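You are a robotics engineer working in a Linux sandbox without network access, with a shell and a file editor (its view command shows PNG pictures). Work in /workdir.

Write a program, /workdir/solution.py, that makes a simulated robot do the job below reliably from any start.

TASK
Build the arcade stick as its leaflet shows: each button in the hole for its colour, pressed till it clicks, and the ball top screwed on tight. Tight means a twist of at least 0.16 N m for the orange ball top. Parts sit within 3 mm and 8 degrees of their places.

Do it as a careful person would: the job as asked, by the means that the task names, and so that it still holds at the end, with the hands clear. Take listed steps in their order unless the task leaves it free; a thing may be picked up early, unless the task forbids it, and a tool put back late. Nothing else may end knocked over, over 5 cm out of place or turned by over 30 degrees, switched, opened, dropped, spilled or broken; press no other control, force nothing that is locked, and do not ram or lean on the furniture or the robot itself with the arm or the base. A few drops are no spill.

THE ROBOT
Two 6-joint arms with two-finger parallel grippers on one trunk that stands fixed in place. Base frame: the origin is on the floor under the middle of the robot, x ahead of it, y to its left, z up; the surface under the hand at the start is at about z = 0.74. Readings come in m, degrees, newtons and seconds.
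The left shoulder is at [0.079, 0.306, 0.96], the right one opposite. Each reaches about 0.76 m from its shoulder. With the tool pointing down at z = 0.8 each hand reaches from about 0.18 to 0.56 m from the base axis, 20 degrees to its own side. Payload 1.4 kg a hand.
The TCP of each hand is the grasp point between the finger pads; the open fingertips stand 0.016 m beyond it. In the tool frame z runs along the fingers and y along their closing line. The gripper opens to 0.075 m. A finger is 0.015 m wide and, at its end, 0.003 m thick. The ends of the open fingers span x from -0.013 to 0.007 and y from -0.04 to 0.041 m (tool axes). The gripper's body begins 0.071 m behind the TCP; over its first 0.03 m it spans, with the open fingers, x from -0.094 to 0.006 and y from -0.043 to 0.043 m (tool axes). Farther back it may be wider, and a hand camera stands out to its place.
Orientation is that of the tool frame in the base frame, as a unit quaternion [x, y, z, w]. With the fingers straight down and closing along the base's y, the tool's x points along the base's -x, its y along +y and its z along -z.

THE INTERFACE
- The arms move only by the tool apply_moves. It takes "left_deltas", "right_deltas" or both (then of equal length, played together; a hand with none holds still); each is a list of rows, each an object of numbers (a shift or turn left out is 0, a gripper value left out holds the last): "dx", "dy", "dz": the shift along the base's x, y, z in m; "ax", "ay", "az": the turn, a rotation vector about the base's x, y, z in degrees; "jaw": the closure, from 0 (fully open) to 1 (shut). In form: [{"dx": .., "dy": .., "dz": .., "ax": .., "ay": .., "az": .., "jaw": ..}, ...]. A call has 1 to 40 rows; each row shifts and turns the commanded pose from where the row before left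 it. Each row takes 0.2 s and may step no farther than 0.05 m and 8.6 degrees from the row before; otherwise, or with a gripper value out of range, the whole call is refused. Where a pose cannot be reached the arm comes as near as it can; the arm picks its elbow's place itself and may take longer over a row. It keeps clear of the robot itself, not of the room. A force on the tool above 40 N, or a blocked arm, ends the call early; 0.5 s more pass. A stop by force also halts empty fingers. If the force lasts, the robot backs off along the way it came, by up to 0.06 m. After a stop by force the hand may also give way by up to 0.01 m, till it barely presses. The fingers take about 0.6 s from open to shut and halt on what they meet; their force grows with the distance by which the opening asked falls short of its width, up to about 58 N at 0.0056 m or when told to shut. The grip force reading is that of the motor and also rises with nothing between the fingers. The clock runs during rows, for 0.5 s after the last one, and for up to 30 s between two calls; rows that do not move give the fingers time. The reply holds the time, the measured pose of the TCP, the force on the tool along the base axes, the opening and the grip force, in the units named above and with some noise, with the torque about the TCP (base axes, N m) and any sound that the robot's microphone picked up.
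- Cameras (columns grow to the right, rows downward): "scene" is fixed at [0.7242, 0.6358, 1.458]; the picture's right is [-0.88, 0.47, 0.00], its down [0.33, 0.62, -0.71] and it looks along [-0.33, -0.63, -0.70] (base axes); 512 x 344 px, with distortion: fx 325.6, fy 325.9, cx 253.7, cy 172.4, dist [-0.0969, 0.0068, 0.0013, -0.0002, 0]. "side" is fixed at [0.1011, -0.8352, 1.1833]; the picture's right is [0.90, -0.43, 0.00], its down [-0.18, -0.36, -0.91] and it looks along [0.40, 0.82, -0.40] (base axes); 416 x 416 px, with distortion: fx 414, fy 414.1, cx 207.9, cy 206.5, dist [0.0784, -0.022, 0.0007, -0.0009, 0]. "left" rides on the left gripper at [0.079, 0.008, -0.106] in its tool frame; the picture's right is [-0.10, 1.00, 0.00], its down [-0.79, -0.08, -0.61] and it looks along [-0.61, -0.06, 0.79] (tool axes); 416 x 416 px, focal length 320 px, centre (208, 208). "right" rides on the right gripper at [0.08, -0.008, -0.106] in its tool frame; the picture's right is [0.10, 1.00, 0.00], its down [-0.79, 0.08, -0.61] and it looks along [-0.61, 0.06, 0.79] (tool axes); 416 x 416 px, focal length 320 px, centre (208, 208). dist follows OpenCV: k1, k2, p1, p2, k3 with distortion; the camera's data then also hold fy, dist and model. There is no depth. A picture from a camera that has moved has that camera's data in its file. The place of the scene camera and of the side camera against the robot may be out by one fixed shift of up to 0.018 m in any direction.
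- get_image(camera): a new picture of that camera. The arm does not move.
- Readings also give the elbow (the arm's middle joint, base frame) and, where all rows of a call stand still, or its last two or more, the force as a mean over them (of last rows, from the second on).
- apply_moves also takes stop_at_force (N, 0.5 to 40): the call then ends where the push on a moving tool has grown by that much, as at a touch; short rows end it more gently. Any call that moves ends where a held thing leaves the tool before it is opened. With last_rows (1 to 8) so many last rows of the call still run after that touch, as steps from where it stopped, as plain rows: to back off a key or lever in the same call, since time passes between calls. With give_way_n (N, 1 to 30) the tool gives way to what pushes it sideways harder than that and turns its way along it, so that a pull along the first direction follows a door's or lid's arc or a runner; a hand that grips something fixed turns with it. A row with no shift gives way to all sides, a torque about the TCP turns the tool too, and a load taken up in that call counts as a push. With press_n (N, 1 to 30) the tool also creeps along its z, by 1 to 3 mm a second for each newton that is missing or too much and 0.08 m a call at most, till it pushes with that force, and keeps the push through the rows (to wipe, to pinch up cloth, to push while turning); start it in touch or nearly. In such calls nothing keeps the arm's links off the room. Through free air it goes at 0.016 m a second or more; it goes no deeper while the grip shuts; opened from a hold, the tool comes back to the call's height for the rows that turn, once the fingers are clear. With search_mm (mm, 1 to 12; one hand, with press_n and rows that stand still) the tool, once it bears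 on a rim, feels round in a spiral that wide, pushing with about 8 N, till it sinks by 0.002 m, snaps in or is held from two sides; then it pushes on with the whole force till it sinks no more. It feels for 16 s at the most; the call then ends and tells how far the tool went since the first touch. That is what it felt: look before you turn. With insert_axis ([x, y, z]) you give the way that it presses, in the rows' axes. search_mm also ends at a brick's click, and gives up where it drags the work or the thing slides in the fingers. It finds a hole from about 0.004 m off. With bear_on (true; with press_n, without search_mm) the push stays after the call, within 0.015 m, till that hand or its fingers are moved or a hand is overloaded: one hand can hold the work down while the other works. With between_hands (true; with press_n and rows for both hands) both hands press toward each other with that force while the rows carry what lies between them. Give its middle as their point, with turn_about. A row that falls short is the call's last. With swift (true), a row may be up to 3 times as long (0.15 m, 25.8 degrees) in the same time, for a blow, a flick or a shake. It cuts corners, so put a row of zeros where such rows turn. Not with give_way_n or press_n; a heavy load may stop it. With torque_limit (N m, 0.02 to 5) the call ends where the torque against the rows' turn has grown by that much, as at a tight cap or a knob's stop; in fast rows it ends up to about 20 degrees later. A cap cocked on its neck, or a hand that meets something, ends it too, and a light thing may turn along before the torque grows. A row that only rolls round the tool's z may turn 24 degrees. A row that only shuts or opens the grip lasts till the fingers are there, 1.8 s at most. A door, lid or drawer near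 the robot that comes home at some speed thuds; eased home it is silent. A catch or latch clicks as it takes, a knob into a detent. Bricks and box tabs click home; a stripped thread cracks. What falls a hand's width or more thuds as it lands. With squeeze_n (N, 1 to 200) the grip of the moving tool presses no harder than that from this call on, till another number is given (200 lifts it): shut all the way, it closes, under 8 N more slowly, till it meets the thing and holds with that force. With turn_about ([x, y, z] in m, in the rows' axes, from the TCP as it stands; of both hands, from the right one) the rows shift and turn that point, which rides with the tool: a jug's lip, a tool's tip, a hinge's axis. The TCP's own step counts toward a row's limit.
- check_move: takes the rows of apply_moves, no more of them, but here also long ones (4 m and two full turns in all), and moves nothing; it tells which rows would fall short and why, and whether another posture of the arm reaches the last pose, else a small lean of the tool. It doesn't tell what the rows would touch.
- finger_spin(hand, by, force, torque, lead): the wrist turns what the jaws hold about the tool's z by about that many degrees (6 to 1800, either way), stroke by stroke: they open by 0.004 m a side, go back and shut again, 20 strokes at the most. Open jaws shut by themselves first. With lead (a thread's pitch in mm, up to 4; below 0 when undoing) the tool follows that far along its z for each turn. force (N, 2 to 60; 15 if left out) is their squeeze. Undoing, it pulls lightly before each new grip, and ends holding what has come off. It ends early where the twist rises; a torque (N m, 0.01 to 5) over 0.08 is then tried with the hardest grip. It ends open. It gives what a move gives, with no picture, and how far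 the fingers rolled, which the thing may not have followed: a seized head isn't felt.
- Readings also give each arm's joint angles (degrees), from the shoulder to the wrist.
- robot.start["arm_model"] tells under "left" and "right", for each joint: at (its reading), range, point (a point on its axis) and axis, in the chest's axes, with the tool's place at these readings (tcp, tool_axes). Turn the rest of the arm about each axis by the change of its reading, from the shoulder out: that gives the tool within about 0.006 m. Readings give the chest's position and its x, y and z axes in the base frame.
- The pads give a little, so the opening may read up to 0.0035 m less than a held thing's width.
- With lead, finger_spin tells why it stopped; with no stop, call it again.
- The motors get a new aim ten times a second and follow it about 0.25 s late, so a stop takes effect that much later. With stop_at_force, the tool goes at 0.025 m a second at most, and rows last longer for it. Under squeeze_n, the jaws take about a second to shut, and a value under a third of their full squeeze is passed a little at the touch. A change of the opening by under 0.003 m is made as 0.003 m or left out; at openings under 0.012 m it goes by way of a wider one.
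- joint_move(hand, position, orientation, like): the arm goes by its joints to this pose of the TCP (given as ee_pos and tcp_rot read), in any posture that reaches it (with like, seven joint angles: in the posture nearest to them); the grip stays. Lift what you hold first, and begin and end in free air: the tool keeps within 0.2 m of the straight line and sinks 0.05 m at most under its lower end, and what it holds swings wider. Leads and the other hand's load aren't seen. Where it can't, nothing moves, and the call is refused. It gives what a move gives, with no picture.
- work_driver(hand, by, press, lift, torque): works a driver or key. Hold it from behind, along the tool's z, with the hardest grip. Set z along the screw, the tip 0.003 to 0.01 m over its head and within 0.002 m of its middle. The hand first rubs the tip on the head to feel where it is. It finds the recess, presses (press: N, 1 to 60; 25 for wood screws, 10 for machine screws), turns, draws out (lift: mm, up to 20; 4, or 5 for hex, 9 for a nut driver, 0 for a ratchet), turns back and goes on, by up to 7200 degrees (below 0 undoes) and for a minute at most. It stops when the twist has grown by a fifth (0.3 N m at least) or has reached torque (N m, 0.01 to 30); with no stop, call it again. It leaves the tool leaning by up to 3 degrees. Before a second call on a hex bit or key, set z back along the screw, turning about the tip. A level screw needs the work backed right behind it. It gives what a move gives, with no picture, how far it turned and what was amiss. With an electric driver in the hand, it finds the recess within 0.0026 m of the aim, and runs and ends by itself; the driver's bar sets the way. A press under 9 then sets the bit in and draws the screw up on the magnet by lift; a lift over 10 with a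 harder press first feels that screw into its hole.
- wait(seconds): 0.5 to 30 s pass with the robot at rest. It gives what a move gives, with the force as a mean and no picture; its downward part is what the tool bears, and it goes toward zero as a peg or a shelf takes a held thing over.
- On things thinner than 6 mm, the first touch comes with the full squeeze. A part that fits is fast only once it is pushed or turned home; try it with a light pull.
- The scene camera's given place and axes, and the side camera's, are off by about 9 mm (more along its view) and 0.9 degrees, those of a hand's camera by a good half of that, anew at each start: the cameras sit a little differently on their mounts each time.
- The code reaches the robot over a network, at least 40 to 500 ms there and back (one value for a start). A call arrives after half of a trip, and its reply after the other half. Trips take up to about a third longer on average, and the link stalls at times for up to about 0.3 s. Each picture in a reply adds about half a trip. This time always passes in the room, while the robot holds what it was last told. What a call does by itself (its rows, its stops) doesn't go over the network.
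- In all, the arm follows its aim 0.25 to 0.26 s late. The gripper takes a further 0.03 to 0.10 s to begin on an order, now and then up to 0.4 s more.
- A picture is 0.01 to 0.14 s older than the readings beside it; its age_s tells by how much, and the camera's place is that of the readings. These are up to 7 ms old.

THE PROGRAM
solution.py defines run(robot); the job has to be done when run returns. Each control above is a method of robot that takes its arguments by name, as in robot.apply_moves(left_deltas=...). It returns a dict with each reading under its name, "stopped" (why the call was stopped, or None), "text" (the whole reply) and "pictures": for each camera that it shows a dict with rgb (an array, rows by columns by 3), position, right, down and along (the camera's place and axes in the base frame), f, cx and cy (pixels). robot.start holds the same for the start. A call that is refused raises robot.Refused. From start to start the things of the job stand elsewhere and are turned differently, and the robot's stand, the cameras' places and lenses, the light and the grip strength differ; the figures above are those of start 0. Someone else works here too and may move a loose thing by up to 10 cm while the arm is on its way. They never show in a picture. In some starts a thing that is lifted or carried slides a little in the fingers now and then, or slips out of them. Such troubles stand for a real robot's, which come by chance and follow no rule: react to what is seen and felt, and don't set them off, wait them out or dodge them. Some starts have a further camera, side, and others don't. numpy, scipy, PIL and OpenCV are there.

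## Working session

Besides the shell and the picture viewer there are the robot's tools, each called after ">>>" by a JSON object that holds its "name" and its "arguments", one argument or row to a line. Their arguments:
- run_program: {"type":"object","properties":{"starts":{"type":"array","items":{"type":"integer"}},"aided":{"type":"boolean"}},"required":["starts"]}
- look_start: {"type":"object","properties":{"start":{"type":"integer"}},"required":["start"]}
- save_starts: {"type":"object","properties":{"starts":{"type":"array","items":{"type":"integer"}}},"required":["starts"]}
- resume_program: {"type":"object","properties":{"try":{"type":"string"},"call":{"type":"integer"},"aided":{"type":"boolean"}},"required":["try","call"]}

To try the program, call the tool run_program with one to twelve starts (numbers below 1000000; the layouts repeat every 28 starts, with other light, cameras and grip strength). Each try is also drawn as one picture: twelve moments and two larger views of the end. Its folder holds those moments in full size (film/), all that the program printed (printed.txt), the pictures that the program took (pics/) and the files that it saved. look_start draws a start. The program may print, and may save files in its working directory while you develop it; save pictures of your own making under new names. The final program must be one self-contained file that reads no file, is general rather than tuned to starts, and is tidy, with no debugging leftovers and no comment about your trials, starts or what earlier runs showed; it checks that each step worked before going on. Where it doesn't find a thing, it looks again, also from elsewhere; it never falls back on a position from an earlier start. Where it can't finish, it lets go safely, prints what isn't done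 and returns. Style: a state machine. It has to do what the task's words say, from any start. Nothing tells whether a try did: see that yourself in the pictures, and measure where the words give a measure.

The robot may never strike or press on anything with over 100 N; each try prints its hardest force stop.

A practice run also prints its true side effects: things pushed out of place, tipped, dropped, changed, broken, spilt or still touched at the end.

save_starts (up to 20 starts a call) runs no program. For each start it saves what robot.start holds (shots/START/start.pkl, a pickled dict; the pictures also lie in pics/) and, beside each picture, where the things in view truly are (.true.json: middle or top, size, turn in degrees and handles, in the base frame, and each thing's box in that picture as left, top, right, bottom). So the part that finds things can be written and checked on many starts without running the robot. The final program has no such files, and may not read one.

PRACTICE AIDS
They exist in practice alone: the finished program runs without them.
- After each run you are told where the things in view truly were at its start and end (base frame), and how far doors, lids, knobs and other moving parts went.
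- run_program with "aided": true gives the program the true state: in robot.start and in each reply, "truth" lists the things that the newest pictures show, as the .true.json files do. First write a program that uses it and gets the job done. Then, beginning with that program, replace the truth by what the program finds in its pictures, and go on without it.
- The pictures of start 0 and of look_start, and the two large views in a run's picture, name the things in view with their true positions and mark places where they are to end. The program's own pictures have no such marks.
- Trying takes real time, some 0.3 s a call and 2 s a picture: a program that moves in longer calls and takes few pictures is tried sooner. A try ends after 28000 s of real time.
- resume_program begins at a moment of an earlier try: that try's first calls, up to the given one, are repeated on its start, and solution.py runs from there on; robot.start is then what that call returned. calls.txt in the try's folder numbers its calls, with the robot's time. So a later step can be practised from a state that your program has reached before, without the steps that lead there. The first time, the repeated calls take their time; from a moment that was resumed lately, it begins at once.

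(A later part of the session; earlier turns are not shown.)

```bash
cd /workdir; cat src/m2_see.py src/m2c_search.py; sed -n 200,270p src/m2b_parts.py
```

```text
# ---------------------------------------------------------------------------------------------
# Pictures, and fitting models to them

BY_HAND, BY_THING = 1, 2       # marks for what is hidden in a picture


def camera_pose(picture):
    axes = np.transpose([picture['right'], picture['down'], picture['along']])
    return rigid(Rotation.from_matrix(axes).as_matrix(), picture['position'])


class View:
    """A picture with the pose of its camera; from a hand camera, also with the arm's state."""

    def __init__(self, picture, arm=None):
        self.raw, self.gains = np.asarray(picture['rgb']), np.ones(3)
        self.size = np.array(self.raw.shape[1::-1])
        self.focal = np.array([picture['f'], picture.get('fy', picture['f'])])
        self.centre = np.array([picture['cx'], picture['cy']]) - 0.5
        self.distortion = np.array(picture.get('dist', np.zeros(5)), float)
        self.pose, self.arm = camera_pose(picture), arm
        self.hidden, self.field = np.zeros(self.raw.shape[:2], np.uint8), None
        if arm:
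            reading = shift(*-arm.picture_offset) @ self.pose @ invert(arm.picture_mount)
            self.q, self.opening = arm.chain.inverse(reading), arm.opening
            self.relocate()

    def relocate(self):
        """Takes the camera's pose and colour balance from its arm, and masks the hand."""
        self.pose, self.gains = self.arm.camera(self.q), self.arm.gains
        self.hidden[:] = 0
        self.hide((carry(self.tool, piece) for piece in hand_pieces(self.opening)), BY_HAND)

    @property
    def rgb(self):
        return cv2.transform(np.float32(self.raw), np.diag(self.gains))

    @property
    def grey(self):
        return cv2.transform(np.float32(self.raw), np.full((1, 3), 1 / 3))

    @property
    def tool(self):
        return self.pose @ invert(self.arm.mount())

    @property
    def eye(self):
        return self.pose[:3, 3]

    def project(self, points):
        """Pixels of points; those behind the camera land far outside the picture."""
        local = (points - self.eye) @ self.pose[:3, :3]
        flat = local[..., :2] / np.maximum(local[..., 2:], 0.2 * length(local)[..., None])
        if self.distortion.any():
            k1, k2, p1, p2, k3 = self.distortion
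            x, y = flat[..., 0], flat[..., 1]
            r = np.minimum(x * x + y * y, 1.5)
            gain = 1 + r * (k1 + r * (k2 + r * k3))
            flat = np.stack([x * gain + 2 * p1 * x * y + p2 * (r + 2 * x * x),
                             y * gain + 2 * p2 * x * y + p1 * (r + 2 * y * y)], -1)
        return flat * self.focal + self.centre

    def rays(self, pixels):
        matrix = np.array([[self.focal[0], 0, self.centre[0]], [0, self.focal[1], self.centre[1]],
                           [0, 0, 1]])
        flat = cv2.undistortPoints(np.reshape(pixels, (-1, 1, 2)).astype(float), matrix,
                                   self.distortion)[:, 0]
        return unit(np.c_[flat, np.ones(len(flat))] @ self.pose[:3, :3].T)

    def on_level(self, pixels, height):
        rays = self.rays(pixels)
        return self.eye + rays * (height - self.eye[2]) / np.minimum(rays[:, 2:], -1e-3)

    def hide(self, pieces, mark):
        """Masks the outlines of convex pieces."""
        for piece in pieces:
            hull = cv2.convexHull(np.rint(self.project(piece) * 8).astype(np.int32))
            cv2.fillConvexPoly(self.hidden, hull, mark, shift=3)

    def without(self, pieces):
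        """The same view with further pieces masked."""
        view = copy.copy(self)
        view.hidden = self.hidden.copy()
        view.hide(pieces, BY_THING)
        return view

    def frames(self, pixels, margin):
        return ((pixels >= margin) & (pixels <= self.size - 1 - margin)).all(-1)

    def shows(self, pixels, margin, mark=BY_HAND):
        """Whether pixels lie in the picture and clear of what is masked, from that mark on."""
        mask = cv2.dilate(self.hidden, np.ones((2 * margin + 1, 2 * margin + 1), np.uint8))
        u, v = np.moveaxis(np.rint(np.clip(pixels, 0, self.size - 1)).astype(int), -1, 0)
        return self.frames(pixels, margin) & (mask[v, u] < mark)


def sample(image, pixels, smooth=cv2.INTER_CUBIC):
    """The image at an array (n x m x 2) of pixels."""
    return cv2.remap(image, pixels.astype(np.float32), None, smooth,
                     borderMode=cv2.BORDER_REPLICATE)


def profiles(image, pixels, normals, offsets):
    """The image across edges, at offsets along their normals, averaged a little along the edges."""
    across = pixels[:, None] + offsets[..., None] * normals[:, None]
    along = (normals[:, ::-1] * [1, -1])[:, None]
    return sum(sample(image, across + k * along) for k in (-1, 0, 1)) / 3


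def peaks(score, offsets):
    """For each row of scores, the index of its peak and the offset there, between the steps."""
    index = np.clip(score.argmax(1), 1, len(offsets) - 2)
    before, at, after = (score[np.arange(len(index)), index + k] for k in (-1, 0, 1))
    fraction = np.clip(0.5 * (before - after) / np.minimum(before - 2 * at + after, -1e-9), -1, 1)
    return index, offsets[index] + fraction * (offsets[1] - offsets[0])


def best_of(results, count):
    """Of pairs of a score and a pose, the poses with the highest scores."""
    return [pose for _, pose in sorted(results, key=lambda result: -result[0])[:count]]


def normals_of(view, points, tangents):
    """Pixels of points on lines, and the lines' normals in the picture."""
    pixels = view.project(points)
    along = unit(view.project(points + 1e-4 * tangents) - pixels)
    return pixels, along[:, ::-1] * [1, -1]


@dataclass
class Edges:
    """Model points, the pixels where their edges were found, and how many were looked for."""
    points: np.ndarray
    pixels: np.ndarray
    normals: np.ndarray
    sought: int


@dataclass
class Fit(Guess):
    seen: np.ndarray       # the pose as it looks, with the picture's bias
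    matched: int
    sought: int
    surprise: float        # how many standard deviations the pose lies from the guess
    score: float = 0.0

    @property
    def share(self):
        return self.matched / max(self.sought, 1)

    @property
    def merit(self):
        return self.score - 0.004 * self.surprise ** 2


def fit_model(views, guess, find_edges, reaches, start=None, bias=np.zeros((6, 0))):
    """Fits a model's pose to pictures.

    find_edges(view, pose, reach) looks for the model's edges within so many pixels; it begins
    at start, if that is given. The columns of bias are steps by which the model may seem off.
    """
    pose, doubt = guess.pose if start is None else start, np.c_[guess.doubt, bias]
    count, scales = doubt.shape[1], np.r_[[1 / MM] * 3, [0.5 / DEG] * 3]
    x = np.linalg.lstsq(np.vstack([doubt * scales[:, None], 0.1 * np.eye(count)]),
                        np.r_[step_between(guess.pose, pose) * scales, np.zeros(count)], None)[0]
    for reach in reaches:
        found = [(view, find_edges(view, pose, reach)) for view in views]
        for scale in (reach / 2, reach / 4, max(reach / 8, 0.35)):
            trials = displaced(guess.pose, (x + 1e-3 * np.eye(count + 1, count, -1)) @ doubt.T)
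            misses = np.concatenate([((view.project(carry(trials, edges.points)) - edges.pixels)
                                      * edges.normals).sum(-1) for view, edges in found], 1)
            miss, slope = misses[0], (misses[1:] - misses[0]) / 1e-3
            weighted = slope / (1 + (miss / scale) ** 2) / max(scale, 0.6) ** 2
            information = weighted @ slope.T + np.eye(count)
            x = x - np.linalg.solve(information, weighted @ miss + x)
        pose = displaced(guess.pose, doubt @ x)
    own = guess.doubt.shape[1]
    return Fit(displaced(guess.pose, guess.doubt @ x[:own]),
               guess.doubt @ np.linalg.cholesky(np.linalg.inv(information)[:own, :own]), pose,
               int((abs(miss) < 0.8).sum()), sum(edges.sought for _, edges in found), length(x))


# -- the fingers

def finger_points(points, opening):
    """Points of a finger (mm; y from its pad outward) for both fingers, in the tool's frame."""
    points = np.array(points, float) * MM + [0, opening / 2, 0]
    return [points, points * [1, -1, 1]]


def hand_pieces(opening):
    """Convex pieces that cover the hand as its camera sees it."""
    tip = [(6, 0, 15.5), (-6, 0, 15.5), (6, 3, 15), (-6, 3, 15), (-10.6, 0, 10), (6, 8.6, -16),
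           (6, 0, -16), (-30.3, 0, -20)]
    root = [(6, 8.6, -16), (6, 0, -16), (-30.3, 0, -20), (6, 14.5, -28), (6, 24, -50),
            (6, 32, -72), (6, -2, -72), (-65, 0, -72)]
    body = box_corners((-94, -60, -100), (6, 60, -62)) * MM
    return finger_points(tip, opening) + finger_points(root, opening) + [body]


FINGER_EDGES = [((-30.3, 0, -20), (-10.6, 0, 10), 14), ((-3, 0, 15), (4, 0, 15), 3),
                ((6, 3.8, 8), (6, 8.6, -16), 14), ((5.85, 14.5, -28), (6.3, 23.2, -50), 8)]


def find_finger_edges(view, pose, reach):
    """The outline of the dark fingers against what is brighter."""
    local = np.vstack([np.linspace(a, b, n) for a, b, n in FINGER_EDGES])
    tangents = np.vstack([np.tile(unit(np.subtract(b, a)), (n, 1)) for a, b, n in FINGER_EDGES])
    points = np.vstack(finger_points(local, view.opening))
    tangents = np.vstack([tangents, tangents * [-1, 1, -1]])
    pixels, normals = normals_of(view, carry(pose, points), tangents @ pose[:3, :3].T)
    offsets = np.arange(-reach - 1, reach + 1.01, 0.25)
    values = profiles(view.grey, pixels, normals, offsets)
    rise = values[:, 8:] - values[:, :-8]
    _, offset = peaks(rise, offsets[4:-4])
    good = rise.max(1) > 8
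    return Edges(points[good], (pixels + offset[:, None] * normals)[good], normals[good], len(good))


# -- the case

def case_lines():
    """Points along the light lines printed on the case, with their tangents and widths."""
    rows = []
    for (x, y), radius in RINGS:
        angle = np.linspace(0, 2 * np.pi, int(radius / (0.6 * MM)), endpoint=False)
        c, s, zero = np.cos(angle), np.sin(angle), 0 * angle
        rows.append(np.c_[x + radius * c, y + radius * s, zero, -s, c, zero, zero + 1.2 * MM])
    for first, last, y, width in STRIPES:
        rows.append([(x, y, 0, 1, 0, 0, width)
                     for x in np.arange(first + 5 * MM, last - 4 * MM, 9 * MM)])
    rows = np.vstack(rows)
    return rows[:, :3], rows[:, 3:6], rows[:, 6]


CASE_LINES = case_lines()
WIDE_DOUBT = columns(*[15 * MM] * 3, *[4 * DEG] * 3)


def find_case_lines(view, pose, reach):
    points, tangents, widths = CASE_LINES
    places, tangents = carry(pose, points), tangents @ pose[:3, :3].T
    pixels, normals = normals_of(view, places, tangents)
    sideways = view.project(places + np.cross(tangents, pose[:3, 2]) * widths[:, None] / 2) - pixels
    half = np.maximum(abs((sideways * normals).sum(1)), 1.0)
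    seen = view.shows(pixels, margin=4)
    if not seen.any():
        return Edges(points[seen], pixels[seen], normals[seen], 0)
    points, pixels, normals, half = points[seen], pixels[seen], normals[seen], half[seen, None]
    offsets, grey = np.arange(-reach - 0.5, reach + 0.51, 0.5), view.grey
    a, b, c, d = (profiles(grey, pixels, normals, offsets + k)
                  for k in (-half - 0.8, -half + 0.8, half - 0.8, half + 0.8))
    contrast = np.minimum(b - a, c - d) / (np.maximum(a, d) + 8)
    clearness = np.minimum(contrast, 0.6) + 0.05 * contrast
    best, _ = peaks(clearness - 0.1 * abs(offsets) / reach, offsets)
    near = abs(offsets - offsets[best, None]) <= 1.5
    index, offset = peaks((b - a + c - d) * near, offsets)
    good = contrast[np.arange(len(index)), index] > 0.1
    return Edges(points[good], (pixels + offset[:, None] * normals)[good], normals[good], len(good))


def ridge_image(view):
    """High where the picture has thin, light lines."""
    light = cv2.GaussianBlur(np.log(view.grey + 8), (0, 0), 0.7)
    ridges = np.minimum(light - cv2.morphologyEx(light, cv2.MORPH_OPEN, np.ones((7, 7))), 0.5)
    return ridges * (view.hidden == 0)


def lock_on_case(view, guess):
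    """Tries poses of the case within the doubt; returns those whose rings best meet light lines."""
    ridges = ridge_image(view)
    ridges = cv2.GaussianBlur(ridges, (0, 0), 2) - cv2.GaussianBlur(ridges, (0, 0), 8)
    slide, pad = 20, 64
    ridges = np.pad(cv2.resize(ridges, None, fx=0.5, fy=0.5, interpolation=cv2.INTER_AREA), pad)
    windows = np.lib.stride_tricks.sliding_window_view(ridges, (2 * slide + 1,) * 2)
    points = CASE_LINES[0][CASE_LINES[2] < 2 * MM][::2]
    draws = np.random.default_rng(0).normal(size=(120, guess.doubt.shape[1])) * 1.3
    results = []
    for pose in displaced(guess.pose, np.vstack([0 * draws[0], draws]) @ guess.doubt.T):
        pixels = view.project(carry(pose, points))
        corner = np.rint(pixels / 2 - 0.25).astype(int) + pad - slide
        keep = ((corner >= 0) & (corner < windows.shape[1::-1])).all(1)
        if keep.sum() < 20:
            continue
        score = windows[corner[keep, 1], corner[keep, 0]].sum(0)
        v, u = np.unravel_index(score.argmax(), score.shape)
        middle = pixels[keep].mean(0)
        old, new = view.rays([middle, middle + 2 * np.array([u - slide, v - slide])])
        swing = transfer(view.eye, pose[:3, 3])[:, 3:] @ np.cross(old, new)
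        results.append((score.max(), displaced(pose, swing)))
    return best_of(results, 3)


@dataclass
class Sighting:
    """The camera's pose against the case, with its covariance, at some joint readings."""
    q: np.ndarray
    camera: np.ndarray
    noise: np.ndarray


def fit_case(view, case):
    """The case as a hand's view shows it, where it is expected within the guess; or None."""
    origin = case.pose[:3, 3]
    guess = case.widened(transfer(view.eye, origin) @ view.arm.doubt(view.q))
    middle = view.on_level(view.centre, origin[2])[0]
    blur = np.linalg.norm((transfer(origin, middle) @ guess.doubt)[:3])
    if blur < 3 * MM:
        fits = [fit_model([view], guess, find_case_lines, (6, 4, 3, 2, 2))]
    else:
        fits = [fit_model([view], Guess(start, WIDE_DOUBT), find_case_lines, (6, 5, 4, 3, 2, 2))
                for start in lock_on_case(view, guess)]
    return max(fits, key=lambda fit: fit.matched, default=None)


def sight_case(view, case):
    """Measures the camera against the case, which is expected within the guess; or None."""
    fit = fit_case(view, case)
    if fit is not None:
        fit = fit_model([view], Guess(fit.pose, WIDE_DOUBT), find_case_lines, (2, 2, 2))
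    if fit is None or fit.matched < 70 or fit.share < 0.65:
        return None
    doubt = np.c_[transfer(fit.pose[:3, 3], view.eye) @ fit.doubt, view.arm.play(view.q)]
    return Sighting(view.q, invert(fit.pose) @ view.pose, doubt @ doubt.T)


def fit_fingers(arm, views):
    """Measures the camera's pose on the tool from the outline of the fingers."""
    for view in views:
        view.pose = arm.given_mount
    doubt = transfer(arm.given_mount[:3, 3], np.zeros(3)) * ERROR_SPREAD[MOUNT] * 2
    reaches = 20, 14, 8, 5, 3, 2, 2
    fits = [fit_model(views, Guess(shift(*start), doubt), find_finger_edges, reaches)
            for start in np.vstack([np.zeros(3), np.eye(3), -np.eye(3)]) * 5 * MM]
    fit = max(fits, key=lambda fit: fit.matched)
    for view in views:
        view.relocate()
    if fit.share < 0.3:
        return None
    mount = invert(fit.pose) @ arm.given_mount
    doubt = np.c_[fit.doubt * np.sqrt(len(views)), columns(*[0.1 * MM] * 3, 0, 0, 0)]
    doubt = transfer(np.zeros(3), mount[:3, 3]) @ doubt
    return mount, np.linalg.inv(np.linalg.cholesky(doubt @ doubt.T))


# ---------------------------------------------------------------------------------------------
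# Searching the table

CELL = 5 * MM
MAP_CORNER = np.array([-0.2, -1.06])
MAP_POINTS = MAP_CORNER + CELL * np.moveaxis(np.mgrid[:230, :425], 0, -1)


def map_at(height):
    """The points of the map at a height, or at one for each cell."""
    return np.dstack([MAP_POINTS, np.broadcast_to(height, MAP_POINTS.shape[:2])])


def from_above(view, image, height):
    """An image of the view laid out on the map at some height, and which cells the view shows."""
    points = map_at(height)
    pixels = view.project(points)
    shown = view.shows(pixels, 3) & (unit(view.eye - points)[..., 2] > np.sin(17 * DEG))
    return sample(image, pixels, cv2.INTER_LINEAR), shown


def case_patterns(yaw):
    """What the case looks like on the map: its outline, its holes and its stripes.

    Each pattern is a pair of regions, of which the first is the warmer or the lighter one.
    """
    local = CELL * np.moveaxis(np.mgrid[-42:43, -42:43], 0, -1) @ turn('z', yaw)[:2, :2]
    edge = (abs(local) - CASE_HALF).max(-1)
    holes = np.min([length(local - middle) - radius for middle, radius in RINGS[:-1]], 0)
    stripes = np.max(abs(local - [55 * MM, 86 * MM]) - [80 * MM, 7 * MM], -1)
    inside = (edge < -6 * MM) & (stripes > 6 * MM)
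    return [((edge > 4 * MM) & (edge < 24 * MM), inside & (edge > -26 * MM)),
            (inside & (holes > -2 * MM) & (holes < 16 * MM), holes < -6 * MM),
            (stripes < 0, inside & (stripes < 24 * MM))]


def case_matches(view):
    """For each yaw, how much (up to 3) the view looks like the case at best, and at what pose."""
    colour, shown = from_above(view, np.log(view.rgb + 6), TABLE + CASE_HEIGHT)
    if shown.sum() < 1500:
        return []
    window = ndimage.find_objects(np.uint8(shown))[0]
    colour, shown = colour[window], np.float32(shown[window])
    warmth, light = (np.dstack([shown, shown * image, shown * image ** 2])
                     for image in (colour[..., 0] - colour[..., 2], colour.mean(2)))
    matches = []
    for yaw in np.arange(0, 360, 7.5) * DEG:
        score = 0
        for image, regions in zip((warmth, light, warmth), case_patterns(yaw)):
            count, first, second = np.moveaxis(
                [cv2.filter2D(image, -1, np.float32(region / region.sum()),
                              borderType=cv2.BORDER_CONSTANT) for region in regions], -1, 0)
            mean = first / (count + 1e-3)
            spread = np.maximum(second / (count + 1e-3) - mean ** 2, 0).sum(0)
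            step = mean[0] - mean[1]
            score = score + count.min(0) * step / np.sqrt(step ** 2 + 2 * spread + 0.01)
        cell = np.unravel_index(score.argmax(), score.shape)
        pose = shift(*MAP_POINTS[window][cell], TABLE + CASE_HEIGHT) @ turn('z', yaw)
        matches.append((score[cell], pose))
    return matches


def case_candidates(views):
    """Poses at which the views seem to show the case, the likeliest first."""
    matches, poses = [], []
    for view in views:
        matches = sorted(matches + case_matches(view), key=lambda match: -match[0])
        if matches and matches[0][0] > 2.2:
            break
    for _, pose in matches:
        if not any(is_near(pose, other, 40 * MM, 20 * DEG) for other in poses):
            poses.append(pose)
    return poses
    return float((field * doubled(normals)).sum(1) @ weights / (weights.sum() + 3))


def lock_on_part(view, shape, guess, draws):
    """Tries poses of a part within the guess; returns those whose edges best meet the picture's."""
    origin, doubt = guess.pose[:3, 3], guess.doubt
    along = unit(origin - view.eye)
    across = doubt[:3] - np.outer(along, along @ doubt[:3])
    spread = np.linalg.norm(across, 2) * view.focal[0] / length(origin - view.eye)
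    slide = int(np.clip(3 * spread, 2, 45))
    field = np.pad(edge_field(view), [(slide, slide)] * 2 + [(0, 0)])
    windows = np.lib.stride_tricks.sliding_window_view(field, (2 * slide + 1,) * 2, (0, 1))
    offsets = np.arange(-slide, slide + 1)
    far = 0.008 * (offsets[:, None] ** 2 + offsets ** 2) / max(spread, 1) ** 2
    steps = np.random.default_rng(0).normal(size=(draws, doubt.shape[1])) * 1.2
    steps[0] = 0
    results = []
    for step, pose in zip(steps, displaced(guess.pose, steps @ doubt.T)):
        pose[:3, 3] = origin + along * ((pose[:3, 3] - origin) @ along)
        points, tangents, weights = shape.edges(carry(invert(pose), view.eye[None])[0])
        pixels, normals = normals_of(view, carry(pose, points), tangents @ pose[:3, :3].T)
        inside = view.frames(pixels, 0)
        if inside.sum() < 8:
            continue
        u, v = np.rint(pixels[inside]).astype(int).T
        pattern = doubled(normals[inside]) * weights[inside, None] / (weights[inside].sum() + 3)
        score = np.einsum('nkij,nk->ij', windows[v, u], pattern.astype(np.float32))
        score = score - far - 0.002 * (step ** 2).sum()
        row, column = np.unravel_index(score.argmax(), score.shape)
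        middle = pixels[inside].mean(0)
        old, new = view.rays([middle, middle + [column - slide, row - slide]])
        reach = length(carry(pose, points[inside]) - view.eye).mean()
        results.append((score.max(), shift(*(new - old) * reach) @ pose))
    return best_of(results, min(1 + draws // 15, 3))


def edge_finder(shape):
    def find_edges(view, pose, reach):
        points, pixels, normals, _ = seen_edges(view, shape, pose)
        if not len(points):
            return Edges(points, pixels, normals, 0)
        offsets = np.arange(-reach - 1.5, reach + 1.51, 0.5)
        values = profiles(view.rgb, pixels, normals, offsets)
        steps = length(values[:, 4:] - values[:, :-4])
        offsets = offsets[2:-2]
        summit = (steps >= np.roll(steps, 1, 1)) & (steps >= np.roll(steps, -1, 1))
        summit[:, [0, -1]] = False
        best = (steps * summit * np.exp(-0.7 * (offsets / reach) ** 2)).argmax(1)
        _, offset = peaks(steps * (abs(offsets - offsets[best, None]) < 0.6), offsets)
        found = pixels + offset[:, None] * normals
        field = sample(edge_field(view), found[None], cv2.INTER_LINEAR)[0]
        good = summit.any(1) & ((field * doubled(normals)).sum(1) > 0.25)
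        return Edges(points[good], found[good], normals[good], len(good))
    return find_edges


def fit_part(view, shape, guess, draws=30, blur=np.zeros((6, 0))):
    """The pose of a part that is expected within the guess, with its edge score.

    The columns of blur are steps by which the camera's own pose makes the part seem off. Besides,
    a part's distance is told by its size, which glare and softness make look a little off.
    """
    farther = (guess.pose[:3, 3] - view.eye) * 0.35 * MM / max(shape.width, shape.height)
    blur = Guess(guess.pose, np.r_[farther, 0, 0, 0][:, None]).widened(blur).doubt
    starts = lock_on_part(view, shape, guess.widened(blur), draws) or [guess.pose]
    fits = [fit_model([view], guess, edge_finder(shape), (2.5, 2, 1.5, 1.5), start, blur)
            for start in starts]
    for fit in fits:
        fit.score = edge_score(view, shape, fit.seen)
    return max(fits, key=lambda fit: fit.merit)
```

```bash
cd /workdir && cp -r src old/src_ctx17b && cat src/m*.py > solution.py && python3 -c "import solution" && python3 lint.py && grep -nE "open\(|pickle|truth|import os|start [0-9]" solution.py; md5sum solution.py
```

```text
unused globals {'button_step', 'run', '_'}
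unused attrs set()
unused methods set()
long [] trailing [] lines 2886 blank3 0
6ebf5fc45124c8a9539caf7a5ccce5df  solution.py
```

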